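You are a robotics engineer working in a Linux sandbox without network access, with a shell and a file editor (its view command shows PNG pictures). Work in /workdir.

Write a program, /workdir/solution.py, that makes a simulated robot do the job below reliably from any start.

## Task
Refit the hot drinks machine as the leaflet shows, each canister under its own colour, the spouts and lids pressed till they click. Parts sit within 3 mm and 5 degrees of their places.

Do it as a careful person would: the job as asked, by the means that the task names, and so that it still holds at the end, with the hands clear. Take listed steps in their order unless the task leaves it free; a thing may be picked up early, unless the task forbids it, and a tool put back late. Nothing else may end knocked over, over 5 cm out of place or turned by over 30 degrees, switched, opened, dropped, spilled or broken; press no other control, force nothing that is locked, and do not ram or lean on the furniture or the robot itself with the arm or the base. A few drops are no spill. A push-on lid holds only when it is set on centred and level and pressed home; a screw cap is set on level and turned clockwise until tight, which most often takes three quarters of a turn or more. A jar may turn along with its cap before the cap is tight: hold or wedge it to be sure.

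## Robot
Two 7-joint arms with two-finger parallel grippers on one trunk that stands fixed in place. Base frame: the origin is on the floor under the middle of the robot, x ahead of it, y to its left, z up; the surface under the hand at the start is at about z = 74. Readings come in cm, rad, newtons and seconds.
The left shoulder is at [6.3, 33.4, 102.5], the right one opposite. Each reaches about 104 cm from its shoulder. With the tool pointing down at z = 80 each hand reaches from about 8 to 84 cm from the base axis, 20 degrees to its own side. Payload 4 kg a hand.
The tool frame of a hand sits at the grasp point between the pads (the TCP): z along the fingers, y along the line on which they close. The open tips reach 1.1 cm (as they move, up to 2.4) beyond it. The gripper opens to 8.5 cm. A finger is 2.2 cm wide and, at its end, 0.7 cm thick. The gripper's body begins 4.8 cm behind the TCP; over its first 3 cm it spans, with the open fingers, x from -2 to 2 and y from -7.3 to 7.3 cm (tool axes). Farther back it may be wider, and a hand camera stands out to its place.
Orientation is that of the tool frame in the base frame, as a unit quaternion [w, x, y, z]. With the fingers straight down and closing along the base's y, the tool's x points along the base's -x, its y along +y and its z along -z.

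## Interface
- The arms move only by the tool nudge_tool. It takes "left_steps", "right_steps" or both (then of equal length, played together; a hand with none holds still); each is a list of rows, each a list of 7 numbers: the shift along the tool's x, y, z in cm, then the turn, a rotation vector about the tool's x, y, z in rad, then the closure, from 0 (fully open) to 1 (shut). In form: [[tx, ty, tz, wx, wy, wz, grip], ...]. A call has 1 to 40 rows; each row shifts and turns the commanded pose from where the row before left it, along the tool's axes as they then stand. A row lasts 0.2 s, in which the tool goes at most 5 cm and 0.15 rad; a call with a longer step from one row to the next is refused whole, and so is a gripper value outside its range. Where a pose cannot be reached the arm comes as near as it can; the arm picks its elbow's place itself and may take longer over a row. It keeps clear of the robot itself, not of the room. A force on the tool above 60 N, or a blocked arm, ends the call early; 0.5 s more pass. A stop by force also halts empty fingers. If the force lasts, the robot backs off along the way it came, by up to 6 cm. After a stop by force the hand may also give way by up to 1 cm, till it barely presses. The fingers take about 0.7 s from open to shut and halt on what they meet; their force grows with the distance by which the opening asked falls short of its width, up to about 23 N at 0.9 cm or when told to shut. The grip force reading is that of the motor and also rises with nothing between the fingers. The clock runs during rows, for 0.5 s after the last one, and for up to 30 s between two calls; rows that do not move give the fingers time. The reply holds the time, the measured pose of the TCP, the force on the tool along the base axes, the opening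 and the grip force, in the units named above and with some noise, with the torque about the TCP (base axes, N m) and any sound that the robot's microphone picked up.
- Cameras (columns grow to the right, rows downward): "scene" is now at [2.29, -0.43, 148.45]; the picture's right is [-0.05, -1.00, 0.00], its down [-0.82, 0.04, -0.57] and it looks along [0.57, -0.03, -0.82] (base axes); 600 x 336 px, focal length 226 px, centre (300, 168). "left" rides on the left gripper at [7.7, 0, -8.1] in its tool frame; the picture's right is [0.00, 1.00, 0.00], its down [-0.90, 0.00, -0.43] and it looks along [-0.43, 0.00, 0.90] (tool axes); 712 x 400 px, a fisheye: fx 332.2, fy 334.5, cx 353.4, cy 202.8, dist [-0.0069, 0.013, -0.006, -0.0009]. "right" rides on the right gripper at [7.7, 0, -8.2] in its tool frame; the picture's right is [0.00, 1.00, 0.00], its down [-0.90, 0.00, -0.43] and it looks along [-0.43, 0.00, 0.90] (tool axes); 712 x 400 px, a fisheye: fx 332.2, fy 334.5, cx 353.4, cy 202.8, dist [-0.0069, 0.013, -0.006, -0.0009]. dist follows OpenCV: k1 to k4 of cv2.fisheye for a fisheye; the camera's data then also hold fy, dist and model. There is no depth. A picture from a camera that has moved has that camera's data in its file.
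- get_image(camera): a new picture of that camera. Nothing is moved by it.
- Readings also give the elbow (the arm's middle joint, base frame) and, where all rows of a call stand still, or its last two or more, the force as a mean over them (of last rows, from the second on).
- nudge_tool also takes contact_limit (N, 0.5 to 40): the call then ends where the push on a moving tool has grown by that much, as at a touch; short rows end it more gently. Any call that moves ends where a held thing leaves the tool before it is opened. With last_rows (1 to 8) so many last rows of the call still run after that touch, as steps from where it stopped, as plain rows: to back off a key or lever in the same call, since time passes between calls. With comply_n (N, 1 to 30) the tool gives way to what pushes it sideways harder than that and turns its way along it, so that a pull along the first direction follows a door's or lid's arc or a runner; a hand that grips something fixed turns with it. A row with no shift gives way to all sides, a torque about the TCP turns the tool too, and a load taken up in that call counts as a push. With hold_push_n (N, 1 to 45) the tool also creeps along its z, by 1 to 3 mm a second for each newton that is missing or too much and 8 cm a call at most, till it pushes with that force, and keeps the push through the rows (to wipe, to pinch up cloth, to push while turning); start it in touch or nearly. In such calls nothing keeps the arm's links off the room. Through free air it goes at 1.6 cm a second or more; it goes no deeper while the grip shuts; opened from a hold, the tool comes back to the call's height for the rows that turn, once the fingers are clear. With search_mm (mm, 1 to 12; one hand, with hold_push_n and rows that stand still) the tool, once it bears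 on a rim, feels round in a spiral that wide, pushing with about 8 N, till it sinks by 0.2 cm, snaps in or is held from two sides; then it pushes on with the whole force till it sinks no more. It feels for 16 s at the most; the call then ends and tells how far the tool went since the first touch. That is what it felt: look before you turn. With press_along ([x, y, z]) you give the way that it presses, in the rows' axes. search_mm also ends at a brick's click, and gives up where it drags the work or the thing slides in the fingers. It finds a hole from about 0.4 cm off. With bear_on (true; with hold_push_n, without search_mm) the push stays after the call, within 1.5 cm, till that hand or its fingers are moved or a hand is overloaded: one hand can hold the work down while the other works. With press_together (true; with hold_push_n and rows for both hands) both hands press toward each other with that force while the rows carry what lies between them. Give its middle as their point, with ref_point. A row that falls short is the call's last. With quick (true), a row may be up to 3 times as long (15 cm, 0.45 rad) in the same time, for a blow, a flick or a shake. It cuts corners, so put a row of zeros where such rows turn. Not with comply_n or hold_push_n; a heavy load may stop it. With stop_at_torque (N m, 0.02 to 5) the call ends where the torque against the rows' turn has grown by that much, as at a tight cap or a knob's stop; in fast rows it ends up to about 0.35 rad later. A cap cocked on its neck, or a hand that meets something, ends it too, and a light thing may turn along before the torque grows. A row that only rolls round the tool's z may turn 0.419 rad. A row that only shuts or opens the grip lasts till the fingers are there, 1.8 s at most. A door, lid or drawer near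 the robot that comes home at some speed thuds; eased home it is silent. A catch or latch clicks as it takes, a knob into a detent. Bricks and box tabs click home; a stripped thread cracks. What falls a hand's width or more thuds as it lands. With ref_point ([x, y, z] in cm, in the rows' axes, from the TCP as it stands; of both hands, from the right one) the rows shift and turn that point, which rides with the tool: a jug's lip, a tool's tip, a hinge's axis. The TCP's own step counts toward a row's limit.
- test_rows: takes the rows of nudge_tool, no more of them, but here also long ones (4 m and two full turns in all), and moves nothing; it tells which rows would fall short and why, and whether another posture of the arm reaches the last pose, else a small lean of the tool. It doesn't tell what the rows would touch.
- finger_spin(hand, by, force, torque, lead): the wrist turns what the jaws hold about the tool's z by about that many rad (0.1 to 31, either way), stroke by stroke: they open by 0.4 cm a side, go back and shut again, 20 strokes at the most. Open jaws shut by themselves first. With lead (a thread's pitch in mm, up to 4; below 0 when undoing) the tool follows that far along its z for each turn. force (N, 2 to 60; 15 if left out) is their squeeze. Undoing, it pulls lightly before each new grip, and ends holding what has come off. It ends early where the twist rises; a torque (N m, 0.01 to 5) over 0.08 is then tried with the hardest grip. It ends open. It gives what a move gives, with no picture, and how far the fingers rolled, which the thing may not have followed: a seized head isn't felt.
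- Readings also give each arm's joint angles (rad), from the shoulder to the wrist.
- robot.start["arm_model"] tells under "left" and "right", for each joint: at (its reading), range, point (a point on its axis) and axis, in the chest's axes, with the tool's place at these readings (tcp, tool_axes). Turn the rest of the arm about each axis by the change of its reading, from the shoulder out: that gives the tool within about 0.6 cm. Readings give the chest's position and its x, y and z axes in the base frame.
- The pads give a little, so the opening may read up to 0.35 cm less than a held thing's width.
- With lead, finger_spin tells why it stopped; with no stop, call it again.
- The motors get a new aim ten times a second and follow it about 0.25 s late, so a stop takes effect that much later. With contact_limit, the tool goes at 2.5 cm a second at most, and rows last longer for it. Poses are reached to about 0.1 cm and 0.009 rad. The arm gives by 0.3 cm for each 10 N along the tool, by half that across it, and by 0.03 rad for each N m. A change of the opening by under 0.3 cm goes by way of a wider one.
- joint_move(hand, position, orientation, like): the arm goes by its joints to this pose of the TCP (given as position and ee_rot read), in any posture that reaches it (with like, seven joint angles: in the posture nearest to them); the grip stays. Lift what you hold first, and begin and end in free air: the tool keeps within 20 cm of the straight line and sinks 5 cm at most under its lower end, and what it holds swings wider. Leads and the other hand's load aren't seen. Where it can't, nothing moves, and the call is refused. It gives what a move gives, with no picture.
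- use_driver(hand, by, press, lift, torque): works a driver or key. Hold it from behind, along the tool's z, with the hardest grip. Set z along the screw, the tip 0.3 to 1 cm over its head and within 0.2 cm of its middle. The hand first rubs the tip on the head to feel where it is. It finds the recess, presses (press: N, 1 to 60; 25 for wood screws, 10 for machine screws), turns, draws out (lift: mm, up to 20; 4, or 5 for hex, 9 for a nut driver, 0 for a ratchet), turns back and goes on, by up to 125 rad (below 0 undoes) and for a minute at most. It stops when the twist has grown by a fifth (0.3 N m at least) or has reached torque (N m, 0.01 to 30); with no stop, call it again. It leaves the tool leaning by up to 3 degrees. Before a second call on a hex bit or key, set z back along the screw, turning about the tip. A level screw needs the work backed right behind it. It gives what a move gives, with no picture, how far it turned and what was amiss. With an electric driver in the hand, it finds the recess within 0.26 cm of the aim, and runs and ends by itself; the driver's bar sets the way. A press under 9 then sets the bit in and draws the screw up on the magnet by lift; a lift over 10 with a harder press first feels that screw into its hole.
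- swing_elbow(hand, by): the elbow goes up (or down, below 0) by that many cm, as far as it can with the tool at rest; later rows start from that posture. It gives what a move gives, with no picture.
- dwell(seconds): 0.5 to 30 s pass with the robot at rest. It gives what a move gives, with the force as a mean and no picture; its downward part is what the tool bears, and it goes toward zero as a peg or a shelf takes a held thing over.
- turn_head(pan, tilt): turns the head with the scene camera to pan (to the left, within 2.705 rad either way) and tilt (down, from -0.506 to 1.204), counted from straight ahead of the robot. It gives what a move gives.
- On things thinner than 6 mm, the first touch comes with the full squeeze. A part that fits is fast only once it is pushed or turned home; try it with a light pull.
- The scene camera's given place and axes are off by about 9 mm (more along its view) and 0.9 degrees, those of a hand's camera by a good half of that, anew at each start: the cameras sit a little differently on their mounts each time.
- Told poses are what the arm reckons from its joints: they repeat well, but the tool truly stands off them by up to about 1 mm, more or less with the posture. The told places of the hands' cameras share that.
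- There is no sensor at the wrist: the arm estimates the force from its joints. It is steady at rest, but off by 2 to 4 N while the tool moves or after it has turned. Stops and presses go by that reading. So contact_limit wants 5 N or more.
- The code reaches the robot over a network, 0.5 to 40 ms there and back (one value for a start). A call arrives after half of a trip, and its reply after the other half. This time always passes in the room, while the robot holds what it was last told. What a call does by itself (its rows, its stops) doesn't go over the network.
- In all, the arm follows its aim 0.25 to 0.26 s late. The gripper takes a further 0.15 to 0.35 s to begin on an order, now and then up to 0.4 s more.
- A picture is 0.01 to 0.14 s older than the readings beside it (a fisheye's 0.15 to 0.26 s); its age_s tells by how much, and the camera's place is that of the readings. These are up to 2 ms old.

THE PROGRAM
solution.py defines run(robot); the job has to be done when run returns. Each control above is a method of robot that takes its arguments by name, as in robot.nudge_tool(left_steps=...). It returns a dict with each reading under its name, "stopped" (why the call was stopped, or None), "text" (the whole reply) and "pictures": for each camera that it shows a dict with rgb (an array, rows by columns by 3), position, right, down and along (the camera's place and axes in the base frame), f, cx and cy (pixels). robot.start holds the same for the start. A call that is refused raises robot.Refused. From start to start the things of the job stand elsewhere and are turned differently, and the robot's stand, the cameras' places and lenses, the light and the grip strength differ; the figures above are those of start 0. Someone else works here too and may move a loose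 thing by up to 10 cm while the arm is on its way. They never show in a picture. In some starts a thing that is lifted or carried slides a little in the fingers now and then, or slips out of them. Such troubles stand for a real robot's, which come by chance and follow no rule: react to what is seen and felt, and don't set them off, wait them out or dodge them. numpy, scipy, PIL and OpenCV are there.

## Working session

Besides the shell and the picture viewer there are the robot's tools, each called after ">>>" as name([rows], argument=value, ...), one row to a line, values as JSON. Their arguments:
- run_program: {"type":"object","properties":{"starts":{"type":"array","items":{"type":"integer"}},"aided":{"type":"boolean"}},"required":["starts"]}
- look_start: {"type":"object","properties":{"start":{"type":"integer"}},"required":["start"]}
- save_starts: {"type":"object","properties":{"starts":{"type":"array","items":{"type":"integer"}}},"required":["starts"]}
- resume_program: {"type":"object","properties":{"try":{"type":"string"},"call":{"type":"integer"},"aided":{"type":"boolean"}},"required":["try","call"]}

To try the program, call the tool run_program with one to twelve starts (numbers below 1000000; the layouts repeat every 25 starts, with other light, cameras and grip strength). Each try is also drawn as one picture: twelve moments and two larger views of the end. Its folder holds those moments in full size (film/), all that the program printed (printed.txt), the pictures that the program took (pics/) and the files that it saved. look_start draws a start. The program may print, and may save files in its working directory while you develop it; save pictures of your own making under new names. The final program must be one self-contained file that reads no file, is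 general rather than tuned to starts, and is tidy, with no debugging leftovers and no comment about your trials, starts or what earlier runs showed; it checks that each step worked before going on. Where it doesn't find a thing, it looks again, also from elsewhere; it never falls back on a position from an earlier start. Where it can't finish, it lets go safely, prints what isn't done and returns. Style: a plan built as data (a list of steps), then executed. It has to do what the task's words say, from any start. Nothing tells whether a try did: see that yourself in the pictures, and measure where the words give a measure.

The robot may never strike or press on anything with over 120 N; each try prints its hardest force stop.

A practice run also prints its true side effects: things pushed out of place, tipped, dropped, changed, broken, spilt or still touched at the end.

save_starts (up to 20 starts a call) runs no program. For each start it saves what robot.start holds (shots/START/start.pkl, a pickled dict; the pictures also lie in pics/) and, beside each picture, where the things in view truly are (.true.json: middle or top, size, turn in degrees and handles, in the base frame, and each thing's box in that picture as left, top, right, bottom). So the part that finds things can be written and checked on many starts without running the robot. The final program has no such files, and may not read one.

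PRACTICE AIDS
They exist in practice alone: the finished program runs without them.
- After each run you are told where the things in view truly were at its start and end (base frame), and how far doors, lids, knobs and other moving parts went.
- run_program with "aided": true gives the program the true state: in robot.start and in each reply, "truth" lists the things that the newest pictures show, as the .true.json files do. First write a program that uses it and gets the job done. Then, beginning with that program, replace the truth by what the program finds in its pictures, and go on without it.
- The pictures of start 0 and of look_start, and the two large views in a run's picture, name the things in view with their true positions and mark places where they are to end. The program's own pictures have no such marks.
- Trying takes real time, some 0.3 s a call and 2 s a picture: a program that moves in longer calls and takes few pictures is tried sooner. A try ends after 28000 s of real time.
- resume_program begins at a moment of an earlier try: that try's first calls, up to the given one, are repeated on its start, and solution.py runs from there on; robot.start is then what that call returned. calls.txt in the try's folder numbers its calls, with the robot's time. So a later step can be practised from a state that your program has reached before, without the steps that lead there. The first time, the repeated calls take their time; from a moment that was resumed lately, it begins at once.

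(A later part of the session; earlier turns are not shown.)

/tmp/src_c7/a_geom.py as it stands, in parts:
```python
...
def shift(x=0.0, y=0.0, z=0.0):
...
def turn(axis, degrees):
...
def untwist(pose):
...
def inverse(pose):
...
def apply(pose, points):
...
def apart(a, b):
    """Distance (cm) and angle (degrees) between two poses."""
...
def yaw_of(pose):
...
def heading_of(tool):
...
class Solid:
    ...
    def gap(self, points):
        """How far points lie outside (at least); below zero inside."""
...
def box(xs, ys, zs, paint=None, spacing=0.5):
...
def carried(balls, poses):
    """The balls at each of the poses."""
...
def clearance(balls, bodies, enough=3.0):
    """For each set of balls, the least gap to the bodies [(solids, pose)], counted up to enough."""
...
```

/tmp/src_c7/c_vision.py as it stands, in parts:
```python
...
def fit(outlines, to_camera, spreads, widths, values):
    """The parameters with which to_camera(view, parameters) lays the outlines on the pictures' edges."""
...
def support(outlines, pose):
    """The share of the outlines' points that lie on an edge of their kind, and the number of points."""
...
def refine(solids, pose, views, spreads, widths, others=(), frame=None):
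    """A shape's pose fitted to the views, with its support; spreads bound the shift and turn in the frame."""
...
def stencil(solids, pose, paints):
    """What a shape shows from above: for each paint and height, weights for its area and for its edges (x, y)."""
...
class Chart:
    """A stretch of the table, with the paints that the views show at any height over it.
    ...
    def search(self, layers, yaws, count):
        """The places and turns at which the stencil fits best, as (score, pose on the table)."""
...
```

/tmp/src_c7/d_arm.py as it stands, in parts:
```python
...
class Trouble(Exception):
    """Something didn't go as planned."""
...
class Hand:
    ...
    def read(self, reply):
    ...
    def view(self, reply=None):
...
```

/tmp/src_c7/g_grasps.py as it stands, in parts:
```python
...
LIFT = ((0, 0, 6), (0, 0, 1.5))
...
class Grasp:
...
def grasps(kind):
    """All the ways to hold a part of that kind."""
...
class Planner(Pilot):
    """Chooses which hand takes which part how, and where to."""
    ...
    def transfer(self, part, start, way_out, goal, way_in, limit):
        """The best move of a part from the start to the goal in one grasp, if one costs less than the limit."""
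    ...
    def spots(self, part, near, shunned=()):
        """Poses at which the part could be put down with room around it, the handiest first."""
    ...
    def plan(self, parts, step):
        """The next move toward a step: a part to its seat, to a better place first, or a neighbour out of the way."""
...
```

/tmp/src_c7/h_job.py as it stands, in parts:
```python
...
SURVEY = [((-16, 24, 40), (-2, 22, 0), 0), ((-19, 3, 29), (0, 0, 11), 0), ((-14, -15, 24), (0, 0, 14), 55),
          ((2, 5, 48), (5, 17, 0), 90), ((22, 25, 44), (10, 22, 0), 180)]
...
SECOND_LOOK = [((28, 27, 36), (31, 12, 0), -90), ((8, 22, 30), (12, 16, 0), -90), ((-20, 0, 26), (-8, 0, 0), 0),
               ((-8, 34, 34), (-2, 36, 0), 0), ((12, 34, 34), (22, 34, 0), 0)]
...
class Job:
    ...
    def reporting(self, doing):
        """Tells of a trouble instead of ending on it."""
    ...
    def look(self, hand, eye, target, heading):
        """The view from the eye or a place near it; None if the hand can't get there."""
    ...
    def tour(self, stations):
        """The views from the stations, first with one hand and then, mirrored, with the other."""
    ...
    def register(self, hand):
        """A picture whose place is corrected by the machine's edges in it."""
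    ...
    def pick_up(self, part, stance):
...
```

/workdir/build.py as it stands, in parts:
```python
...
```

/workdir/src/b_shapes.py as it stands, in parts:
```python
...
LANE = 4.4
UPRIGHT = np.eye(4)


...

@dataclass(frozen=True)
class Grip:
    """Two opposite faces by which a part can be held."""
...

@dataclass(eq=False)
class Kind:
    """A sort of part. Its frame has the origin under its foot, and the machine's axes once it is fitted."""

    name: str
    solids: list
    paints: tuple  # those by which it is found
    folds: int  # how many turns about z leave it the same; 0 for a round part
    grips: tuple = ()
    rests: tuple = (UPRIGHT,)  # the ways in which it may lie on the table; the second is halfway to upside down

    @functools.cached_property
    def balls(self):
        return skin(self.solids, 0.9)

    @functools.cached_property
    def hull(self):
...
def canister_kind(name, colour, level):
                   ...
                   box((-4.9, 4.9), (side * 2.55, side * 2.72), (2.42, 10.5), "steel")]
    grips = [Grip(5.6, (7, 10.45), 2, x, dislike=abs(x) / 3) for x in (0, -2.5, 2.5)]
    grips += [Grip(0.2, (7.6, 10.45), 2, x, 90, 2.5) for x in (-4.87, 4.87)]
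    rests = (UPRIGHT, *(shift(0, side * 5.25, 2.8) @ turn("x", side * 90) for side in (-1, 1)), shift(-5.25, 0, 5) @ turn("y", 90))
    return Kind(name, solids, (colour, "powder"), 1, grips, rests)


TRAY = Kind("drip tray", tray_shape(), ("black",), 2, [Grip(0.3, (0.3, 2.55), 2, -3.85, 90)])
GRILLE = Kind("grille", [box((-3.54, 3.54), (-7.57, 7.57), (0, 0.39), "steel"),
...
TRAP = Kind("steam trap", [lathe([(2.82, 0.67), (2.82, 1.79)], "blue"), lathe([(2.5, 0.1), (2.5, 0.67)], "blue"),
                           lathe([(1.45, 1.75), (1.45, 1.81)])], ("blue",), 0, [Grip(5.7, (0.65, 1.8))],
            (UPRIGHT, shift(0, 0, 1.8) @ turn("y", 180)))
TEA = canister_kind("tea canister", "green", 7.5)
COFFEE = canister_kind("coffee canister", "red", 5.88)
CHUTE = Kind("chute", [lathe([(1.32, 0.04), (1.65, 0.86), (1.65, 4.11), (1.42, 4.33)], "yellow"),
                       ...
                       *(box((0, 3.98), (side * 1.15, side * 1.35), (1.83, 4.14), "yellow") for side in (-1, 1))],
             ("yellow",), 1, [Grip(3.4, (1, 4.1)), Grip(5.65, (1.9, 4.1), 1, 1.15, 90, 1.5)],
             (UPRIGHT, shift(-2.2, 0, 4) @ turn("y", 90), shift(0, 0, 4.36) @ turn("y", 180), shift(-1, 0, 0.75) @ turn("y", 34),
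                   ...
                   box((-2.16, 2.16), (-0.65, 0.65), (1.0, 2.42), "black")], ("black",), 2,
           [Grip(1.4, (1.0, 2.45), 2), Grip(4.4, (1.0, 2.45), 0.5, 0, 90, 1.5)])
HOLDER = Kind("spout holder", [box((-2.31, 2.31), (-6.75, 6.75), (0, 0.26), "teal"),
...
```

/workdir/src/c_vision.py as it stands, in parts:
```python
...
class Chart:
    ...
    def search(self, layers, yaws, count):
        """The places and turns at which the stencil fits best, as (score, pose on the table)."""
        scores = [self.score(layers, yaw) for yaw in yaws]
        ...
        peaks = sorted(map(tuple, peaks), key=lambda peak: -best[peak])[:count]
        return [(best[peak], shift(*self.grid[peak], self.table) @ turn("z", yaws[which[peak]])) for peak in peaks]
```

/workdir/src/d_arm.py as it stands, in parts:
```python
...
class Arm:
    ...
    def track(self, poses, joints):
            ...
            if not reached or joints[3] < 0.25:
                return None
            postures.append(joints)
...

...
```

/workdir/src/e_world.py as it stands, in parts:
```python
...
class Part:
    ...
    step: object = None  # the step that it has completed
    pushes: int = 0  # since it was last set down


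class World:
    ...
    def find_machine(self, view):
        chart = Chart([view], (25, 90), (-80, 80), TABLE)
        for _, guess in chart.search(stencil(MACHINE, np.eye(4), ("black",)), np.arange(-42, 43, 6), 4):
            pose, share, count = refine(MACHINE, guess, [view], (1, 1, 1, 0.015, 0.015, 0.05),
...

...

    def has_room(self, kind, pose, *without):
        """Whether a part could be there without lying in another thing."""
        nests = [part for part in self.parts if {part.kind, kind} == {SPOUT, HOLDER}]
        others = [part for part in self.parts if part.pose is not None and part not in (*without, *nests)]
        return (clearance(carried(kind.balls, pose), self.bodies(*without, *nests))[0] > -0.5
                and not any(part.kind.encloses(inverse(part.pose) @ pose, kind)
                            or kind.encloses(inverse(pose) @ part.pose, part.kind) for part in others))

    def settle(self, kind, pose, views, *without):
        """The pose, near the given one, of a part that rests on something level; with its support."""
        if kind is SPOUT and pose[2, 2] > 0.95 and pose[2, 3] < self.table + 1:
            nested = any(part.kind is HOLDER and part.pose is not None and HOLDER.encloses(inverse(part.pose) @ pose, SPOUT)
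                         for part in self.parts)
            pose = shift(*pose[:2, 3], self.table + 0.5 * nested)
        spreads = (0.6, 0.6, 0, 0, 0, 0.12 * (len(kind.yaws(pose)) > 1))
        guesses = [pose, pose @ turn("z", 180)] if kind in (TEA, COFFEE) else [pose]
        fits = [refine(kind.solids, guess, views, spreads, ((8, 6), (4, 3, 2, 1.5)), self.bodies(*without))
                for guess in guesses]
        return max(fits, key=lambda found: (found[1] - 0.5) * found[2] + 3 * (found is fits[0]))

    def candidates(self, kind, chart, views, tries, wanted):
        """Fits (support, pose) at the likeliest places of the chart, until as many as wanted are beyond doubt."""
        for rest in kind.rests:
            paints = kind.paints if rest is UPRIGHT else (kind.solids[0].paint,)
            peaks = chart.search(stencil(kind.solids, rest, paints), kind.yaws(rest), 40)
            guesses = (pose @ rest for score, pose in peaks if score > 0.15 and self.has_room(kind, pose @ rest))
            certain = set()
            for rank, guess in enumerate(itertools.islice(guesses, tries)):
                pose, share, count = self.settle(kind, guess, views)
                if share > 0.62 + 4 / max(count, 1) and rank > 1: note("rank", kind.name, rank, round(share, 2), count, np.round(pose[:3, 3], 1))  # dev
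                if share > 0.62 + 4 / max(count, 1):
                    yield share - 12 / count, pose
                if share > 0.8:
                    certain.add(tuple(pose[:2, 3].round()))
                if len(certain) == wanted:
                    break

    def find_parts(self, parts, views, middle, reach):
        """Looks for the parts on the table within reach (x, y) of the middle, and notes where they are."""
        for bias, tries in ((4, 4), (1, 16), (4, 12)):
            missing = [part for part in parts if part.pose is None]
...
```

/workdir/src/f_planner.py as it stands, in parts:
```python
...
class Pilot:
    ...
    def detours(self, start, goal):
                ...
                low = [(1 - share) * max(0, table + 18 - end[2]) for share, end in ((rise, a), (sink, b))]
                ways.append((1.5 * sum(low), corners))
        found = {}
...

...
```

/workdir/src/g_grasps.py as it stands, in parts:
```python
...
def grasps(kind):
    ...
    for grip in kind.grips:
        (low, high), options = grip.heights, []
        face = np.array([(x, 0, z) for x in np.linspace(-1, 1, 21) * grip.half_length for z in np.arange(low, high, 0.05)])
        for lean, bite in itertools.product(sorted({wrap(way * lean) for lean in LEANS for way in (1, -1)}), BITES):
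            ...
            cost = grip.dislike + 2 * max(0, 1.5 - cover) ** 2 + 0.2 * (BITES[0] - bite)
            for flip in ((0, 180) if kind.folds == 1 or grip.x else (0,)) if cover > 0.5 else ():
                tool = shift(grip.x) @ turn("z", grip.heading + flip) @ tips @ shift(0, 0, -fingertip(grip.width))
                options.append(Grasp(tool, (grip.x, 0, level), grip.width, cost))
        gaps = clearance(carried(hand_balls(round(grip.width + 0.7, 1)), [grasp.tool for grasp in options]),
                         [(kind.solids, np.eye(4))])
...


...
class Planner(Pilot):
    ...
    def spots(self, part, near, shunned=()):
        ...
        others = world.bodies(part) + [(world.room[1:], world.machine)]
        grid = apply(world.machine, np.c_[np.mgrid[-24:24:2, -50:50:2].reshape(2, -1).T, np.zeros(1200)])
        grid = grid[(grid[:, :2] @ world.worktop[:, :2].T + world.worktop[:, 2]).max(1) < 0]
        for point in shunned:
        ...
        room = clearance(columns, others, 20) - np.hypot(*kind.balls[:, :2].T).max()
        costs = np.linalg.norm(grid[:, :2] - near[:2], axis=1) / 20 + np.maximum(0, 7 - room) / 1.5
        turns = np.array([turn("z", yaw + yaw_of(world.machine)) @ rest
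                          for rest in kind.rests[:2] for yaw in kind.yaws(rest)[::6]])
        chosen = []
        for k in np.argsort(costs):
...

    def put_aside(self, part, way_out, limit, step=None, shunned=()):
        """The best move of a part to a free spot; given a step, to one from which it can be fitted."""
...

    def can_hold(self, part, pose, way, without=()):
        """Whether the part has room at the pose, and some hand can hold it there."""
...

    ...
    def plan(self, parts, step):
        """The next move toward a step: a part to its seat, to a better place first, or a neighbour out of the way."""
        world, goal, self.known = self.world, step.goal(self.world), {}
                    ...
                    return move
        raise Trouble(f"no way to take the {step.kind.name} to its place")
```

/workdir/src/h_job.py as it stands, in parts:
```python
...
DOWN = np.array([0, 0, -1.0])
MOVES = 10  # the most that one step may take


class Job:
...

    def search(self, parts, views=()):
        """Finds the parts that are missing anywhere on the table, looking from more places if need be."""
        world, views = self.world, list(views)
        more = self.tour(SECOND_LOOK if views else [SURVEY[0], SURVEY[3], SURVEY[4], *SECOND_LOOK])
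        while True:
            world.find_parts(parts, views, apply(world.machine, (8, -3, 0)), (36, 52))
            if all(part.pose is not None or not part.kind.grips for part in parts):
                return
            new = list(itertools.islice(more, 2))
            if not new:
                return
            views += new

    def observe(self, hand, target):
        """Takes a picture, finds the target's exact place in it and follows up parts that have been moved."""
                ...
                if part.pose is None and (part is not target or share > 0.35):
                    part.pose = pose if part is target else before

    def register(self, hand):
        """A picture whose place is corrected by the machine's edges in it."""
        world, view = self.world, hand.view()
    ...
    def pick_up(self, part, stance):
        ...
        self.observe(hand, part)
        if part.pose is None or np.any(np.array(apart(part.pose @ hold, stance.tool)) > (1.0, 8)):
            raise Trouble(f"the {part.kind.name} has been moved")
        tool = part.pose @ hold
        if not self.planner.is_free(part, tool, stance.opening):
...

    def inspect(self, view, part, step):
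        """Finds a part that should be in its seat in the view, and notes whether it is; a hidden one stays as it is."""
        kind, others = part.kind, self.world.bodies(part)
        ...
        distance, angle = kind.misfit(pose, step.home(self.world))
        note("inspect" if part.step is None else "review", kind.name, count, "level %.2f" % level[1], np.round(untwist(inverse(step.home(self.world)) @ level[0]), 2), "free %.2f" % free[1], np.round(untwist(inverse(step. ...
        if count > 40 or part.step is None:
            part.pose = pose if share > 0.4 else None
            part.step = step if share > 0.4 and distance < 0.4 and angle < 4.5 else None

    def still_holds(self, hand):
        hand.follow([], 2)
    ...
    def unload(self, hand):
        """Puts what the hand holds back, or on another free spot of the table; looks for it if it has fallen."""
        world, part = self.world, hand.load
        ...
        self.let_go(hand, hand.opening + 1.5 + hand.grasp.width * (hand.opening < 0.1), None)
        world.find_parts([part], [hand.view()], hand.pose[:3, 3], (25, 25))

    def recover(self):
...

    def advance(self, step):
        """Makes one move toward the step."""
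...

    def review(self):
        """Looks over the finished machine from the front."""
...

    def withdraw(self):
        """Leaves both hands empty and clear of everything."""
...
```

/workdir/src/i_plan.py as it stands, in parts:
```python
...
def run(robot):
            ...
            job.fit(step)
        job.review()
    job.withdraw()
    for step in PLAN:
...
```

```bash
cd /workdir; grep found runs/015_start34/notes.txt | tail -1; grep " machine " runs/015_start34/notes.txt | cut -c1-60; cat > dev/t.py <<'E'
from sub import *
between('e','    def has_room(self','''ZZZ''' and None,'''    def has_room(self, kind, pose, *without):
        """Whether a part could be there: over the table, and not in another thing."""
        nests = [part for part in self.parts if {part.kind, kind} == {SPOUT, HOLDER}]
        others = [part for part in self.parts if part.pose is not None and part not in (*without, *nests)]
        return (apply(inverse(self.machine) @ pose, kind.hull.middle)[0] > EDGE
                and clearance(carried(kind.balls, pose), self.bodies(*without, *nests))[0] > -0.5
                and not any(part.kind.encloses(inverse(part.pose) @ pose, kind)
                            or kind.encloses(inverse(pose) @ part.pose, part.kind) for part in others))

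    def settle(self, kind, pose, views, *without):
        """The pose, near the given one, of a part that rests on something level; with its support."""
        if kind is SPOUT and pose[2, 2] > 0.999 and pose[2, 3] < self.table + 0.7:
            nested = any(part.kind is HOLDER and part.pose is not None and HOLDER.encloses(inverse(part.pose) @ pose, SPOUT)
                         for part in self.parts)
            pose = shift(*pose[:2, 3], self.table + 0.5 * nested)
        spreads = (0.6, 0.6, 0, 0, 0, 0.12 * (len(kind.yaws(pose)) > 1))
        guesses = [pose, pose @ turn("z", 180)] if kind in (TEA, COFFEE) and pose[2, 2] > 0.9 else [pose]
        fits = [refine(kind.solids, guess, views, spreads, ((8, 6), (4, 3, 2, 1.5)), self.bodies(*without))
                for guess in guesses]
        return max(fits, key=lambda found: (found[1] - 0.5) * found[2] + 3 * (found is fits[0]))

    def perch(self, kind, pose, views):
        """The pose, near the given one, of a part that leans on something; with its support."""
        return refine(kind.solids, pose, views, (1, 1, 1, 0.25, 0.25, 0.25), ((16, 12, 9), (7, 5, 4), (3, 2, 1.5)),
                      self.bodies(), shift(*apply(pose, kind.hull.middle)))

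    def candidates(self, kind, chart, views, tries, wanted):
        """Fits (merit, pose) at the likeliest places of the chart, until as many as wanted are beyond doubt."""
        raised = chart.table > self.table
        for rest in kind.rests if kind is SPOUT or self.worktop is not None else [UPRIGHT]:
            paints = kind.paints if rest is UPRIGHT else (kind.solids[0].paint,)
            peaks = chart.search(stencil(kind.solids, rest, paints), kind.yaws(rest), 40)
            places = (place for place in peaks if raised or self.has_room(kind, place @ rest))
            turns = range(0, 360, 30) if kind is FUNNEL and rest is kind.rests[1] else (0,)
            certain = set()
            for place in itertools.islice(places, tries):
                pose, share, count = max(((self.perch if raised else self.settle)(kind, place @ turn("z", yaw) @ rest, views)
                                          for yaw in turns), key=lambda found: found[1])
                if share > 0.62 + 4 / max(count, 1):
                    yield share - 12 / count + 0.05 * (rest is UPRIGHT and kind is not SPOUT), pose
                if share > 0.8:
                    certain.add(tuple(pose[:2, 3].round()))
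                if len(certain) == wanted:
                    break

    def find_parts(self, parts, views, middle, reach, heights=()):
        """Looks for the parts within reach (x, y) of the middle: on the table, then at the heights over it."""
        for bias, tries, height in ((4, 4, 0), (1, 16, 0), (4, 12, 0), *((2, 4, height) for height in heights)):
            missing = [part for part in parts if part.pose is None]
            if not missing:
                return
            chart = Chart(views, *np.c_[middle[:2] - reach, middle[:2] + reach], self.table + height, self.bodies(), bias)
            kinds = collections.Counter(part.kind for part in missing)
            found = [(*fit, kind) for kind in kinds for fit in self.candidates(kind, chart, views, tries, kinds[kind])]
            for merit, pose, kind in sorted(found, key=lambda fit: -fit[0]):
                part = next((part for part in missing if part.kind is kind and part.pose is None), None)
                if part and self.has_room(kind, pose):
                    part.pose = pose
                    note("found", kind.name, np.round(pose[:3, 3], 2), round(yaw_of(pose)), round(pose[2, 2], 1), round(merit, 2), tries, height)  # dev
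''')
sub('c','''        """The places and turns at which the stencil fits best, as (score, pose on the table)."""''','''        """The poses on the table at which the stencil fits, the best first."""''')
sub('c','''        return [(best[peak], shift(*self.grid[peak], self.table) @ turn("z", yaws[which[peak]])) for peak in peaks]''','''        return [shift(*self.grid[peak], self.table) @ turn("z", yaws[which[peak]]) for peak in peaks]''')
sub('e','for _, guess in chart.search(','for guess in chart.search(')
sub('b','''UPRIGHT = np.eye(4)
''','''EDGE = -21.0  # of the table, in front of the machine
UPRIGHT = np.eye(4)
''')
sub('g','''        grid = apply(world.machine, np.c_[np.mgrid[-24:24:2, -50:50:2].reshape(2, -1).T, np.zeros(1200)])
''','''        grid = apply(world.machine, np.mgrid[EDGE + 9:24:2, -50:50:2, :1].reshape(3, -1).T)
''')
sub('g','''        costs = np.linalg.norm(grid[:, :2] - near[:2], axis=1) / 20 + np.maximum(0, 7 - room) / 1.5
        turns = np.array([turn("z", yaw + yaw_of(world.machine)) @ rest
                          for rest in kind.rests[:2] for yaw in kind.yaws(rest)[::6]])
''','''        costs = (np.linalg.norm(grid[:, :2] - near[:2], axis=1) / 20 + np.maximum(0, 7 - room) / 1.5
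                 + np.maximum(0, EDGE + 18 - apply(inverse(world.machine), grid)[:, 0]) / 8)
        overturned = part.pose is not None and part.pose[2, 2] < -0.5
        turns = np.array([turn("z", yaw + yaw_of(world.machine)) @ rest
                          for rest in kind.rests[:1 + (kind is SPOUT or overturned)] for yaw in kind.yaws(rest)[::6]])
''')
sub('f','''                ways.append((1.5 * sum(low), corners))''','''                brink = max(0, EDGE + 12 - min(point[0] for point in middle))
                ways.append((1.5 * sum(low) + 3 * brink, corners))''')
between('h','    def review(self):','    def withdraw(self):','')
sub('i','''        job.review()
''','')
sub('h','''note("inspect" if part.step is None else "review", kind.name''','''note("inspect", kind.name''')
sub('h','''        if count > 40 or part.step is None:
            part.pose = pose if share > 0.4 else None
            part.step = step if share > 0.4 and distance < 0.4 and angle < 4.5 else None
''','''        part.pose = pose if share > 0.4 else None
        part.step = step if share > 0.4 and distance < 0.4 and angle < 4.5 else None
''')
sub('h','''"""Finds a part that should be in its seat in the view, and notes whether it is; a hidden one stays as it is."""''','''"""Finds a part that should be in its seat in the view, and notes whether it is."""''')
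sub('h','''    def observe(self, hand, target):''','''    def track_down(self, hand, part, spot):
        """Looks from several sides for a part that has come to lie near the spot, whichever way up."""
        spot, views = np.r_[spot[:2], self.world.table], [hand.view()]
        headings = (0, 90 * hand.arm.side, -90 * hand.arm.side, 180)
        more = (self.look(hand, apply(shift(*spot) @ turn("z", heading), (-9, 0, 29)), spot, heading) for heading in headings)
        views += itertools.islice(filter(None, more), 2)
        part.pose = None
        self.world.find_parts([part], views, spot, (22, 22), PERCHES)

    def observe(self, hand, target):''')
sub('h','''MOVES = 10  # the most that one step may take
''','''PERCHES = (1.2, 3.4)  # heights at which a fallen part may lie on other things
MOVES = 12  # the most that one step may take
''')
sub('h','''        world.find_parts([part], [hand.view()], hand.pose[:3, 3], (25, 25))
''','''        self.track_down(hand, part, (hand.source[:3, 3] + hand.pose[:3, 3]) / 2)
''')
E
dev/py t.py; cat dev/sub.py; python3 build.py
```

```text
 495 #220 found spout [ 83.95 -29.74  74.  ] 0 1.0 0.59 16
  49 #35 machine [ 56.883 -10.006  74.   ] -0.05969797060200
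def sub(p,a,b):
    p=p if p.startswith('/') else __import__('glob').glob(f'/workdir/src/{p}_*.py')[0]
    s=open(p).read(); assert a in s,(p,a); open(p,'w').write(s.replace(a,b))
def between(p,a,b,new):
    p=p if p.startswith('/') else __import__('glob').glob(f'/workdir/src/{p}_*.py')[0]
    s=open(p).read(); i=s.index(a); j=s.index(b,i+1) if b else len(s); open(p,'w').write(s[:i]+new+s[j:])
1916 lines
```

```bash
cd /workdir; cat > dev/t.py <<'E'
from sub import *
sub('e','''        return (apply(inverse(self.machine) @ pose, kind.hull.middle)[0] > EDGE
''','''        middle = apply(inverse(self.machine) @ pose, [kind.hull.middle])
        return (middle[0, 0] > EDGE and self.room[-1].gap(middle)[0] > -2
''')
sub('e','''"""Whether a part could be there: over the table, and not in another thing."""''','''"""Whether a part could be there: over the table, before the leaflet, and not in another thing."""''')
sub('e','''    pushes: int = 0  # since it was last set down
''','''    pushes: int = 0  # since it was last set down
    trace: np.ndarray = None  # the place near which it has to be looked for again
''')
between('h','    def track_down(self','    def observe(self','''    def track_down(self, part):
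        """Looks from several sides for a part that lies near its trace, whichever way up."""
        spot, part.pose, part.trace = np.r_[part.trace[:2], self.world.table], None, None
        hands = sorted(self.hands, key=lambda hand: -hand.arm.side * spot[1])
        views = (self.look(hand, apply(shift(*spot) @ turn("z", heading), (-9, 0, 29)), spot, heading)
                 for hand in hands for heading in (0, 90 * hand.arm.side, -90 * hand.arm.side, 180))
        self.world.find_parts([part], list(itertools.islice(filter(None, views), 3)), spot, (22, 22), PERCHES)

''')
sub('h','''        self.track_down(hand, part, (hand.source[:3, 3] + hand.pose[:3, 3]) / 2)
''','''        part.trace = (hand.source[:3, 3] + hand.pose[:3, 3]) / 2
''')
sub('h','''or on another free spot of the table; looks for it if it has fallen."""''','''or on another free spot of the table; leaves a trace if it has fallen."""''')
sub('h','''                    part.pose = pose if part is target else before
''','''                    part.pose = pose if part is target else before
                elif part.pose is None or part.pose[2, 2] < before[2, 2] - 0.1:
                    part.trace = before[:3, 3]
''')
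between('h','        while True:\n            world.find_parts','    def track_down','''        while True:
            new = list(itertools.islice(more, 2)) if tried or not views else []
            views += new
            last = tried and not new
            world.find_parts(parts, views, apply(world.machine, (8, -3, 0)), (36, 52), PERCHES if last else ())
            if last or all(part.pose is not None or not part.kind.grips for part in parts):
                return
            tried = True

''')
between('h','    def search(self','    def track_down','''    def search(self, parts, views=()):
        """Finds the parts that are missing anywhere on the table, looking from more places if need be."""
        more = self.tour(SECOND_LOOK if views else [SURVEY[0], SURVEY[3], SURVEY[4], *SECOND_LOOK])
        views, area = list(views) or list(itertools.islice(more, 3)), (apply(self.world.machine, (8, -3, 0)), (36, 52))
        self.world.find_parts(parts, views, *area)
        while any(part.pose is None and part.kind.grips for part in parts):
            new = list(itertools.islice(more, 3))
            views += new
            self.world.find_parts(parts, views, *area, () if new else PERCHES)
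            if not new:
                return

''')
sub('h','''        if part.pose is None or np.any(np.array(apart(part.pose @ hold, stance.tool)) > (1.0, 8)):
''','''        if part.pose is None or np.any(np.array(apart(part.pose @ hold, stance.tool)) > (1.0, 8)):
            self.planner.failures.append((hand.name, stance.tool))
''')
between('h','    def advance(self','    def withdraw(self','''    def spares(self, kind):
        """The loose parts of that kind. What has been lost is looked for first."""
        for part in self.world.parts:
            if part.trace is not None:
                self.track_down(part)
        parts = [part for part in self.world.parts if part.kind is kind and part.step is None]
        if all(part.pose is None for part in parts):
            self.search(parts)
        if all(part.pose is None for part in parts):
            raise Trouble(f"the {kind.name} is nowhere to be seen")
        return [part for part in parts if part.pose is not None]

    def advance(self, step, parts):
        """Makes one move toward the step with one of the parts."""
        world, part = self.world, parts[0]
        if part.pushes > 1 or not (step.slides and step.is_under_way(world, part.pose)):
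            snapshot(self)  # dev
            move = self.planner.plan(parts, step)
            if move is None:
                for part in parts:
                    part.trace = part.pose[:3, 3]
                raise Trouble("no way to take it to its place")
            part, hand = move.part, move.pick.hand
            note("move", part.kind.name, move.pick.hand.name, move.final, "%.1f" % move.cost, *["%d/%d" % (heading_of(s.tool), np.degrees(np.arctan2(-s.tool[2, 0], -s.tool[2, 2]))) for s in (move.pick, move.place)], move.pick.grasp.width, move.pick.opening, move.place.opening)  # dev
            self.pick_up(part, move.pick)
            part.pushes = 0
            if not self.deliver(move, step):
                return
        if step.slides:
            hand = self.push_home(part, step)
        self.inspect(hand, part, step)

    def fit(self, step):
        for _ in range(MOVES):
            parts = self.spares(step.kind)
            with self.reporting(step.kind.name):
                self.advance(step, parts)
                if self.is_done(step):
                    return
                continue
            self.recover()
        raise Trouble(f"the {step.kind.name} can't be fitted")

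''')
between('h','    def inspect(self','    def still_holds','''    def inspect(self, hand, part, step):
        """Finds a part that should be in its seat, from a second place if need be, and notes whether it is."""
        kind, home, others = part.kind, step.home(self.world), self.world.bodies(part)
        widths, spin = ((12, 8, 5), (3, 2, 1.5)), 0.04 * bool(kind.folds)
        part.pose = home
        for again in (True, False):
            view = self.register(hand)
            level = refine(kind.solids, home, [view], (0.3, 0.3, 0.03, 0, 0, spin), widths, others)
            free = refine(kind.solids, level[0], [view], (0.4, 0.4, 0.4, 0.1, 0.1, spin), widths, others)
            pose, share, count = free if free[1] > level[1] + 0.2 else level
            note("inspect", kind.name, count, "level %.2f" % level[1], np.round(untwist(inverse(home) @ level[0]), 2), "free %.2f" % free[1], np.round(untwist(inverse(home) @ free[0]), 2), truth(kind, pose))  # dev
            if share > 0.4 and np.all(np.array(kind.misfit(pose, home)) < (0.4, 4.5)):
                part.pose, part.step = pose, step
                return
            if not (again and self.look(hand, apply(home, (-15, 0, 17)), home[:3, 3], yaw_of(home))):
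                break
        part.pose, part.trace = (pose, None) if share > 0.4 else (None, home[:3, 3])

''')
sub('g','''        raise Trouble(f"no way to take the {step.kind.name} to its place")''','''        return None''')
sub('g','''"""The next move toward a step: a part to its seat, to a better place first, or a neighbour out of the way."""''','''"""The next move, if there is one: a part to its seat, to a better place first, or a neighbour out of the way."""''')
sub('b','''("blue",), 0, [Grip(5.7, (0.65, 1.8))],
            (UPRIGHT, shift(0, 0, 1.8) @ turn("y", 180)))''','''("blue",), 0,
            [Grip(5.7, (0.65, 1.8)), Grip(5.05, (0.1, 0.7), dislike=1)],
            (UPRIGHT, shift(-1, 0, 2.45) @ turn("y", 70), shift(0, 0, 1.8) @ turn("y", 180)))''')
E
dev/py t.py; python3 build.py; cat dev/plantest.py; grep -n "def restore" -A14 dev/eng.py | cut -c1-240
```

```text
1936 lines
from eng import *
import time
M=pickle.load(open('machines.pkl','rb'))
def trueworld(s):
    start=pickle.load(open(f'/workdir/shots/{s}/start.pkl','rb')); K=Kin(start); hands=[Hand(K,h) for h in HANDS]
    T=[truepose(t) for t in shottruth(s)]; W=World(hands,[k for k,p in T]); W.machine=shift(*M[s])
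    for part,(k,p) in zip(W.parts,T): part.pose=p
    W.mark_out()
    return W
def desc(st): return '%d/%d'%(heading_of(st.tool),np.degrees(np.arctan2(-st.tool[2,0],-st.tool[2,2])))
def run1(s):
    W=trueworld(s); P=Planner(W); out=[f'{s}:']; t0=time.time()
    for step in PLAN:
        for k in range(4):
            parts=[p for p in W.loose if p.kind is step.kind]; t=time.time()
            try: m=P.plan(parts,step)
            except Trouble as e: out.append(f'FAIL({step.kind.name})'); parts[0].pose=step.goal(W); parts[0].step=step; break
            m.part.pose=m.place.part
            if VERBOSE or m.cost>4.5 or not m.final or time.time()-t>10: out.append(f"{'' if m.final else 'ASIDE '}{m.part.kind.name[:5]} {m.pick.hand.name[0]} {desc(m.pick)}>{desc(m.place)} w{m.pick.grasp.width} g{m.pick.grasp.cost:.1f} c{m.cost:.1f} {time.time()-t:.0f}s;")
            if m.final: m.part.step=step; m.part.pose=m.part.pose if not step.slides else W.machine@shift(*step.seat); break
    return ' '.join(out)+f' [{time.time()-t0:.0f}s]'
VERBOSE='-v' in sys.argv
if __name__=='__main__':
    from multiprocessing import Pool
    for o in Pool(2).imap(run1,[int(a) for a in sys.argv[1:] if a!='-v'] or range(25)): print(o,flush=True)
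149:def restore(run,call,robot=None):
150-    """the job as it stood at the last snapshot up to that call"""
151-    S=[s for s in snapshots(run) if s['call']<=call][-1]; start=unpack(pickle.load(open(f'/workdir/runs/{run}/log.pkl','rb'))[0])
152-    J=Job(robot or Kin(start),PLAN); W=J.world; W.machine,W.worktop=S['machine'],S['worktop']; J.planner.failures=S['failures']; W.room=room_shape(S.get('leaflet',22.5))
153-    for p,(n,pose,st) in zip(W.parts,S['parts']): p.pose=pose; p.step=None if st is None else PLAN[st]
154-    for h,d in zip(W.hands,S['hands']):
155-        h.pose,h.joints,h.mount,h.opening,h.closure=d['pose'],d['joints'],d['mount'],d['opening'],d['closure']; h.load=None if d['load'] is None else W.parts[d['load']]; h.grasp=d['grasp'] and Grasp(*d['grasp'])
156-        if robot is None: J.robot.put(h.name,h.pose,h.joints)
157-    return J
158-def snapshot(*a): pass
```

```bash
cd /workdir; python3 - <<'E'
s=open('/workdir/dev/plantest.py').read()
s=s.replace("""            try: m=P.plan(parts,step)
            except Trouble as e: out""","""            m=P.plan(parts,step)
            if m is None: out""")
open('/workdir/dev/plantest.py','w').write(s)
E
cat > dev/falltest.py <<'E'
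from plantest import *
def fall(a):
    seed,name,k=a; rng=np.random.default_rng(seed); s=int(rng.integers(25)); W=trueworld(s); P=Planner(W); t0=time.time()
    i=next(i for i,st in enumerate(PLAN) if st.kind.name==name)+(name not in('tea canister','coffee canister'))*int(rng.integers(2)); step=PLAN[i]
    for st in PLAN[:i]:
        p=next(p for p in W.loose if p.kind is st.kind); p.pose,p.step=st.home(W),st
    part=next(p for p in W.loose if p.kind is step.kind); src=part.pose[:3,3]; part.pose=None
    while True:
        c=src+(W.machine[:3,3]-src)*rng.uniform(0,.4)+np.r_[rng.normal(0,4,2),0]; pose=shift(*c[:2],W.table)@turn('z',rng.uniform(0,360))@step.kind.rests[k]
        if W.has_room(step.kind,pose) and clearance(carried(step.kind.balls,pose),W.bodies()+[(W.room[1:],W.machine)])[0]>0: break
    part.pose=pose; out=[f'{name[:6]}{k} L{s} {np.round(apply(inverse(W.machine),c)[:2])} y{yaw_of(pose@inverse(step.kind.rests[k])):.0f}:']
    for n in range(4):
        m=P.plan([part],step)
        if m is None: out.append('FAIL'); break
        out.append(f"{'' if m.part is part else m.part.kind.name} {desc(m.pick)}>{desc(m.place)} w{m.pick.grasp.width} c{m.cost:.0f};")
        m.part.pose=m.place.part
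        if m.part.kind is TRAP and .1<m.part.pose[2,2]<.9: m.part.pose=shift(*m.part.pose[:2,3],W.table)
        if m.final: break
    return ' '.join(out)+f' [{time.time()-t0:.0f}s]'
if __name__=='__main__':
    from multiprocessing import Pool
    n=int(sys.argv[1]); jobs=[(100*j+k+7*len(name),name,k) for a in sys.argv[2:] for name,k in [(a[:-1].replace('_',' '),int(a[-1]))] for j in range(n)]
    for o in Pool(2).imap(fall,jobs): print(o,flush=True)
E
timeout 560 dev/py falltest.py 4 tea_canister1 coffee_canister2 tea_canister3 chute2 chute3 chute4 funnel1 funnel2 steam_trap2
```

```text
tea ca1 L17 [10. 18.] y-136: FAIL [6s]
tea ca1 L7 [ 4. 19.] y-104: FAIL [6s]
tea ca1 L18 [25. 22.] y91: coffee canister -24/7>0/7 w5.6 c1;  -178/-51>-90/38 w0.2 c7;  0/-15>180/-15 w5.6 c1; [37s]
tea ca1 L23 [13. 16.] y179: FAIL [5s]
coffee2 L2 [19. 28.] y177: FAIL [7s]
coffee2 L2 [19. 18.] y-68: FAIL [5s]
coffee2 L24 [20. 19.] y84: FAIL [4s]
coffee2 L4 [ 9. 21.] y69: FAIL [4s]
tea ca3 L15 [ 7. 17.] y12: FAIL [3s]
tea ca3 L14 [ 8. 20.] y6: coffee canister 180/-31>120/-31 w5.6 c4; FAIL [44s]
tea ca3 L23 [ 8. 16.] y-75: FAIL [3s]
tea ca3 L9 [ 9. 17.] y108:  -71/40>180/-49 w5.6 c4; [1s]
chute2 L3 [-6. 17.] y115:  -65/45>120/-45 w3.4 c4;  -59/-46>0/43 w3.4 c3; [17s]
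chute2 L12 [-7. 30.] y168:  -11/31>-60/-58 w3.4 c5;  -60/45>180/-44 w3.4 c3; [11s]
chute2 L19 [-13.  15.] y61:  61/-45>0/45 w3.4 c3;  0/-46>0/43 w3.4 c4; [10s]
chute2 L8 [-12.  25.] y-136:  43/45>-60/-45 w3.4 c4;  119/-31>0/58 w3.4 c5; [11s]
chute3 L6 [ 4. 33.] y-24:  -24/-18>0/16 w3.4 c1; [0s]
chute3 L16 [-13.  30.] y29:  29/-18>0/16 w3.4 c1; [0s]
chute3 L16 [-14.  15.] y150:  150/-18>0/16 w3.4 c1; [0s]
chute3 L13 [ 8. 31.] y-111:  -111/-18>0/16 w3.4 c1; [0s]
chute4 L24 [ 5. 18.] y-151: lid -18/0>0/0 w1.4 c1; FAIL [6s]
chute4 L11 [-13.   8.] y-18: FAIL [3s]
chute4 L20 [ 5. 14.] y13:  102/-39>29/50 w5.65 c5;  -59/0>0/0 w3.4 c1; [11s]
chute4 L0 [-11.  11.] y-59: FAIL [3s]
funnel1 L12 [  3. -35.] y-149:  31/35>180/-38 w5.65 c3; [1s]
funnel1 L23 [  5. -15.] y-154:  -153/-41>29/31 w5.65 c3; [1s]
funnel1 L22 [  6. -31.] y104:  104/-29>15/43 w5.65 c3; [1s]
funnel1 L0 [  4. -20.] y111:  106/-14>15/58 w5.65 c5; [1s]
funnel2 L16 [ -1. -16.] y-116:  -56/-58>59/48 w5.65 c7;  -120/35>150/-38 w5.65 c2; [15s]
funnel2 L7 [  8. -30.] y179:  -1/45>180/-61 w5.65 c7;  4/-34>14/38 w5.65 c3; [21s]
funnel2 L24 [  9. -15.] y-115:  -85/-58>0/48 w5.65 c6;  0/-34>0/38 w5.65 c2; [18s]
funnel2 L4 [ 13. -16.] y111:  -99/-58>59/48 w5.65 c6;  59/-34>14/38 w5.65 c2; [26s]
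steam 2 L23 [  1. -43.] y-102: FAIL [6s]
steam 2 L8 [ -3. -16.] y-55: FAIL [7s]
steam 2 L2 [-10. -17.] y-107: FAIL [7s]
steam 2 L14 [ -2. -17.] y-15: FAIL [7s]
```

```bash
cd /workdir; grep -n "Grip(" src/b_shapes.py | cut -c1-150; cat > dev/t.py <<'E'
from sub import *
between('b','@dataclass(frozen=True)\nclass Grip','@dataclass(eq=False)\nclass Kind','''@dataclass(eq=False)
class Grip:
    """Two opposite faces by which a part can be held. In their frame, the fingers close along y."""

    width: float
    heights: tuple
    half_length: float = 0.05
    frame: np.ndarray = None
    dislike: float = 0.0


def crosswise(x=0.0, y=0.0):
    return shift(x, y) @ turn("z", 90)


''')
sub('b','''    grips = [Grip(5.6, (7, 10.45), 2, x, dislike=abs(x) / 3) for x in (0, -2.5, 2.5)]
    grips += [Grip(0.2, (7.6, 10.45), 2, x, 90, 2.5) for x in (-4.87, 4.87)]
''','''    grips = [Grip(5.6, (7, 10.45), 2, shift(x), abs(x) / 3) for x in (0, -2.5, 2.5)]
    grips += [Grip(0.2, (7.6, 10.45), 2, crosswise(x, y), 2.5 + abs(y)) for x in (-4.87, 4.87) for y in (0, -0.9, 0.9)]
    grips += [Grip(1.85, (-0.9, 0.5), 1, shift(-6.4, 0, 1.53) @ turn("x", side * 90), 4) for side in (-1, 1)]
''')
sub('b','Grip(0.3, (0.3, 2.55), 2, -3.85, 90)','Grip(0.3, (0.3, 2.55), 2, crosswise(-3.85))')
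sub('b','Grip(5.65, (1.9, 4.1), 1, 1.15, 90, 1.5)','Grip(5.65, (1.9, 4.1), 1, crosswise(1.15), 1.5)')
sub('b','Grip(4.4, (1.0, 2.45), 0.5, 0, 90, 1.5)','Grip(4.4, (1.0, 2.45), 0.5, crosswise(), 1.5)')
sub('g','''        (low, high), options = grip.heights, []
''','''        (low, high), frame, options = grip.heights, UPRIGHT if grip.frame is None else grip.frame, []
''')
sub('g','''            for flip in ((0, 180) if kind.folds == 1 or grip.x else (0,)) if cover > 0.5 else ():
                tool = shift(grip.x) @ turn("z", grip.heading + flip) @ tips @ shift(0, 0, -fingertip(grip.width))
                options.append(Grasp(tool, (grip.x, 0, level), grip.width, cost))
''','''            for flip in ((0, 180) if kind.folds == 1 or frame[0, 3] else (0,)) if cover > 0.5 else ():
                tool = frame @ turn("z", flip) @ tips @ shift(0, 0, -fingertip(grip.width))
                options.append(Grasp(tool, apply(frame, (0, 0, level)), grip.width, cost))
''')
E
dev/py t.py; cat > dev/t.py <<'E'
from eng import *
tab=[([box((-50,50),(-50,50),(-5,0),spacing=99)],np.eye(4))]
for kind,k in ((TEA,1),(TEA,3),(CHUTE,4),(TRAP,2),(TRAP,1)):
    rest=kind.rests[k]; out={}
    for g in grasps(kind):
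        t=rest@g.tool
        if t[2,2]<-.3 and clearance(carried(hand_balls(round(g.width+1.1,1)),t),tab)[0]>.15:
            key=(g.width,int(round(np.degrees(np.arctan2(-t[2,0],-t[2,2])))),int(round(np.degrees(np.arccos(-g.tool[2,2])))))
            out[key]=min(out.get(key,99),round(g.cost,1))
    print(kind.name,k,len(grasps(kind)),' '.join(f'w{a}:{b}/{c}={v}' for (a,b,c),v in sorted(out.items()) if c>15))
E
dev/py t.py
```

```text
107:    grips = [Grip(5.6, (7, 10.45), 2, x, dislike=abs(x) / 3) for x in (0, -2.5, 2.5)]
108:    grips += [Grip(0.2, (7.6, 10.45), 2, x, 90, 2.5) for x in (-4.87, 4.87)]
113:TRAY = Kind("drip tray", tray_shape(), ("black",), 2, [Grip(0.3, (0.3, 2.55), 2, -3.85, 90)])
116:              [Grip(1.0, (0.4, 1.95), 1.3)])
119:             [Grip(3.2, (2.85, 4.5)), Grip(1.45, (0.85, 2.7), dislike=1)],
123:              [Grip(5.65, (2.8, 4.4)), Grip(4.05, (0, 1.2), dislike=1)],
127:            [Grip(5.7, (0.65, 1.8)), Grip(5.05, (0.1, 0.7), dislike=1)],
134:             ("yellow",), 1, [Grip(3.4, (1, 4.1)), Grip(5.65, (1.9, 4.1), 1, 1.15, 90, 1.5)],
140:           [Grip(1.4, (1.0, 2.45), 2), Grip(4.4, (1.0, 2.45), 0.5, 0, 90, 1.5)])
tea canister 1 1820 w0.2:-66/24=2.6 w0.2:-58/32=2.6 w0.2:-52/38=2.7 w0.2:-46/44=2.8 w0.2:-40/50=3.8 w0.2:32/58=2.8 w0.2:40/50=3.8 w0.2:46/44=2.8 w0.2:52/38=2.7 w1.85:-70/90=4.3 w1.85:-58/90=4.3 w1.85:-50/90=4.3 w1.85:-45/90=4.3 w1.85:-44/90=4.3 w1.85:-38/90=4.3 w1.85:-32/90=4.3 w1.85:-24/90=4.3 w1.85:-16/90=4.3 w1.85:-8/90=4.2 w1.85:0/90=4.7 w1.85:8/90=4.2 w1.85:16/90=4.3 w1.85:24/90=4.3 w1.85:32/90=4.3 w1.85:38/90=4.3 w1.85:44/90=4.3 w1.85:45/90=4.3 w1.85:50/90=4.3
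tea canister 3 1820 w1.85:-66/90=4.3 w1.85:-58/90=4.3 w1.85:-52/90=4.3 w1.85:-46/90=4.3 w1.85:-45/90=4.3 w1.85:-40/90=4.3 w1.85:-32/90=4.3 w1.85:-20/90=4.3 w1.85:0/90=4.2 w1.85:20/90=4.3 w1.85:32/90=4.3 w1.85:40/90=4.3 w1.85:45/90=4.3 w1.85:46/90=4.3 w1.85:52/90=4.3 w1.85:58/90=4.3 w1.85:66/90=4.3 w5.6:-66/24=0.0 w5.6:-58/32=0.0 w5.6:-52/38=0.0 w5.6:-46/44=0.0 w5.6:-40/50=0.1 w5.6:-32/58=0.2 w5.6:-20/70=0.2 w5.6:-20/110=0.8 w5.6:0/90=0.2 w5.6:20/70=0.2 w5.6:20/110=0.8 w5.6:32/58=0.2 w5.6:40/50=0.0 w5.6:46/44=0.0 w5.6:52/38=0.0 w5.6:58/32=0.0 w5.6:66/24=0.8
chute 4 836 w5.65:-66/24=2.2 w5.65:-58/32=1.8 w5.65:-58/148=1.9 w5.65:-52/38=1.8 w5.65:-46/44=1.8 w5.65:-45/135=1.8 w5.65:-40/50=1.8 w5.65:-32/58=1.8 w5.65:-32/122=1.8 w5.65:-20/70=1.7 w5.65:-20/110=1.7 w5.65:0/90=1.6 w5.65:20/70=1.7 w5.65:20/110=1.7 w5.65:32/58=1.8 w5.65:32/122=1.8 w5.65:40/50=1.8 w5.65:45/135=1.8 w5.65:46/44=1.8
steam trap 2 203 w5.05:-32/148=3.2 w5.05:-16/164=3.2 w5.05:0/180=3.3 w5.7:-32/148=2.0 w5.7:-16/164=1.3 w5.7:0/180=0.7 w5.7:16/164=1.3 w5.7:32/148=2.0
steam trap 1 203 w5.7:-54/16=0.3 w5.7:-46/24=0.3 w5.7:-38/32=0.3 w5.7:-32/38=0.3 w5.7:-26/44=0.3 w5.7:-20/50=0.3 w5.7:-12/58=0.3 w5.7:0/70=0.3 w5.7:20/90=0.3 w5.7:40/110=0.3 w5.7:52/122=0.6
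```

```bash
cd /workdir; cat > dev/t.py <<'E'
from sub import *
sub('b','shift(-1, 0, 2.45) @ turn("y", 70)','shift(-1, 0, 2.68) @ turn("y", 79)')
sub('g','''        overturned = part.pose is not None and part.pose[2, 2] < -0.5
        turns = np.array([turn("z", yaw + yaw_of(world.machine)) @ rest
                          for rest in kind.rests[:1 + (kind is SPOUT or overturned)] for yaw in kind.yaws(rest)[::6]])
''','''        up = UPRIGHT[2] if part.pose is None else part.pose[2]
        rests = [UPRIGHT] + [kind.rests[1]] * int(kind is SPOUT or up[2] < -0.5)
        rests += [rest for rest in kind.rests[1:] if kind.folds and rest[2, :3] @ up[:3] > 0.95]
        turns = np.array([turn("z", yaw + yaw_of(world.machine)) @ rest for rest in rests for yaw in kind.yaws(rest)[::6]])
''')
sub('g','''        rests = [UPRIGHT] + [kind.rests[1]] * int(kind is SPOUT or up[2] < -0.5)
''','''        rests = list(kind.rests[:2 if kind is SPOUT or up[2] < -0.5 else 1])
''')
between('g','    def put_aside(self','    def can_hold','''    def onward(self, part, spot, step, limit):
        """The cost of fitting a part from the spot, or else of standing it up there first."""
        goals = [(step.goal(self.world), step.way, 0)]
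        if part.kind.folds and spot[2, 2] < 0.9:
            goals += [(shift(*spot[:2, 3], self.world.table) @ turn("z", yaw), LIFT, 4) for yaw in range(0, 360, 90)]
        moves = ((self.transfer(part, spot, LIFT, goal, way, limit), extra) for goal, way, extra in goals)
        return next((move.cost + extra for move, extra in moves if move), np.inf)

    def put_aside(self, part, way_out, limit, step=None, shunned=()):
        """The best move of a part to a free spot, with its cost; given a step, to a spot from which it can be fitted."""
        world, options = self.world, []
        near = (part.pose[:3, 3] + world.machine[:3, 3]) / 2 - (10, 0, 0) if step else part.pose[:3, 3]
        for spot in self.spots(part, near, shunned):
            move = self.transfer(part, part.pose, way_out, spot, LIFT, limit)
            cost = move.cost + (self.onward(part, spot, step, limit) if step else 0) if move else np.inf
            if cost < np.inf:
                move.final = False
                options.append((cost, move))
                if len(options) == 4:
                    break
        return min(options, key=lambda option: option[0], default=(np.inf, None))

''')
E
dev/py t.py; python3 build.py; timeout 570 dev/py falltest.py 4 tea_canister1 coffee_canister2 tea_canister3 chute4 steam_trap2
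```

```text
1949 lines
tea ca1 L17 [10. 18.] y-136:  44/-8>0/-8 w1.85 c5;  90/45>-90/-44 w0.2 c6; [40s]
tea ca1 L7 [ 4. 19.] y-104:  76/-8>-60/-8 w1.85 c5;  29/45>-90/-44 w0.2 c6; [22s]
tea ca1 L18 [25. 22.] y91: coffee canister -24/7>0/7 w5.6 c1;  -178/-51>-150/38 w0.2 c7;  119/7>0/7 w5.6 c2; [49s]
tea ca1 L23 [13. 16.] y179:  178/15>59/15 w1.85 c7;  -30/45>-90/-44 w0.2 c6; [40s]
coffee2 L2 [19. 28.] y177:  176/7>59/7 w1.85 c5;  149/45>89/-44 w0.2 c6;  0/0>0/0 w5.6 c0; [61s]
coffee2 L2 [19. 18.] y-68:  112/-8>-120/-8 w1.85 c5;  149/45>89/-44 w0.2 c6;  0/0>0/0 w5.6 c0; [67s]
coffee2 L24 [20. 19.] y84: FAIL [6s]
coffee2 L4 [ 9. 21.] y69: FAIL [7s]
tea ca3 L15 [ 7. 17.] y12:  102/-19>89/-19 w1.85 c6;  0/-19>0/70 w5.6 c7; [127s]
tea ca3 L14 [ 8. 20.] y6:  -84/-19>90/-19 w1.85 c7;  180/-46>0/43 w5.6 c4; [25s]
tea ca3 L23 [ 8. 16.] y-75:  -75/20>119/20 w5.6 c2;  -60/40>180/-49 w5.6 c5; [156s]
tea ca3 L9 [ 9. 17.] y108:  -71/40>180/-49 w5.6 c4; [1s]
chute4 L24 [ 5. 18.] y-151: lid -18/0>0/0 w1.4 c1;  -61/20>-90/20 w5.65 c3;  -90/-46>-30/43 w5.65 c6;  -120/0>0/0 w3.4 c1; [56s]
chute4 L11 [-13.   8.] y-18:  -108/-20>90/-20 w5.65 c4;  -90/-46>-30/43 w5.65 c5;  -120/0>0/0 w3.4 c1; [23s]
chute4 L20 [ 5. 14.] y13:  102/-39>29/50 w5.65 c5;  -59/0>0/0 w3.4 c1; [24s]
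chute4 L0 [-11.  11.] y-59:  31/20>-30/20 w5.65 c3;  -30/-46>89/43 w5.65 c5;  0/0>0/0 w3.4 c1; [25s]
steam 2 L23 [  1. -43.] y-102: FAIL [5s]
steam 2 L8 [ -3. -16.] y-55: FAIL [5s]
steam 2 L2 [-10. -17.] y-107: FAIL [5s]
steam 2 L14 [ -2. -17.] y-15: FAIL [5s]
```

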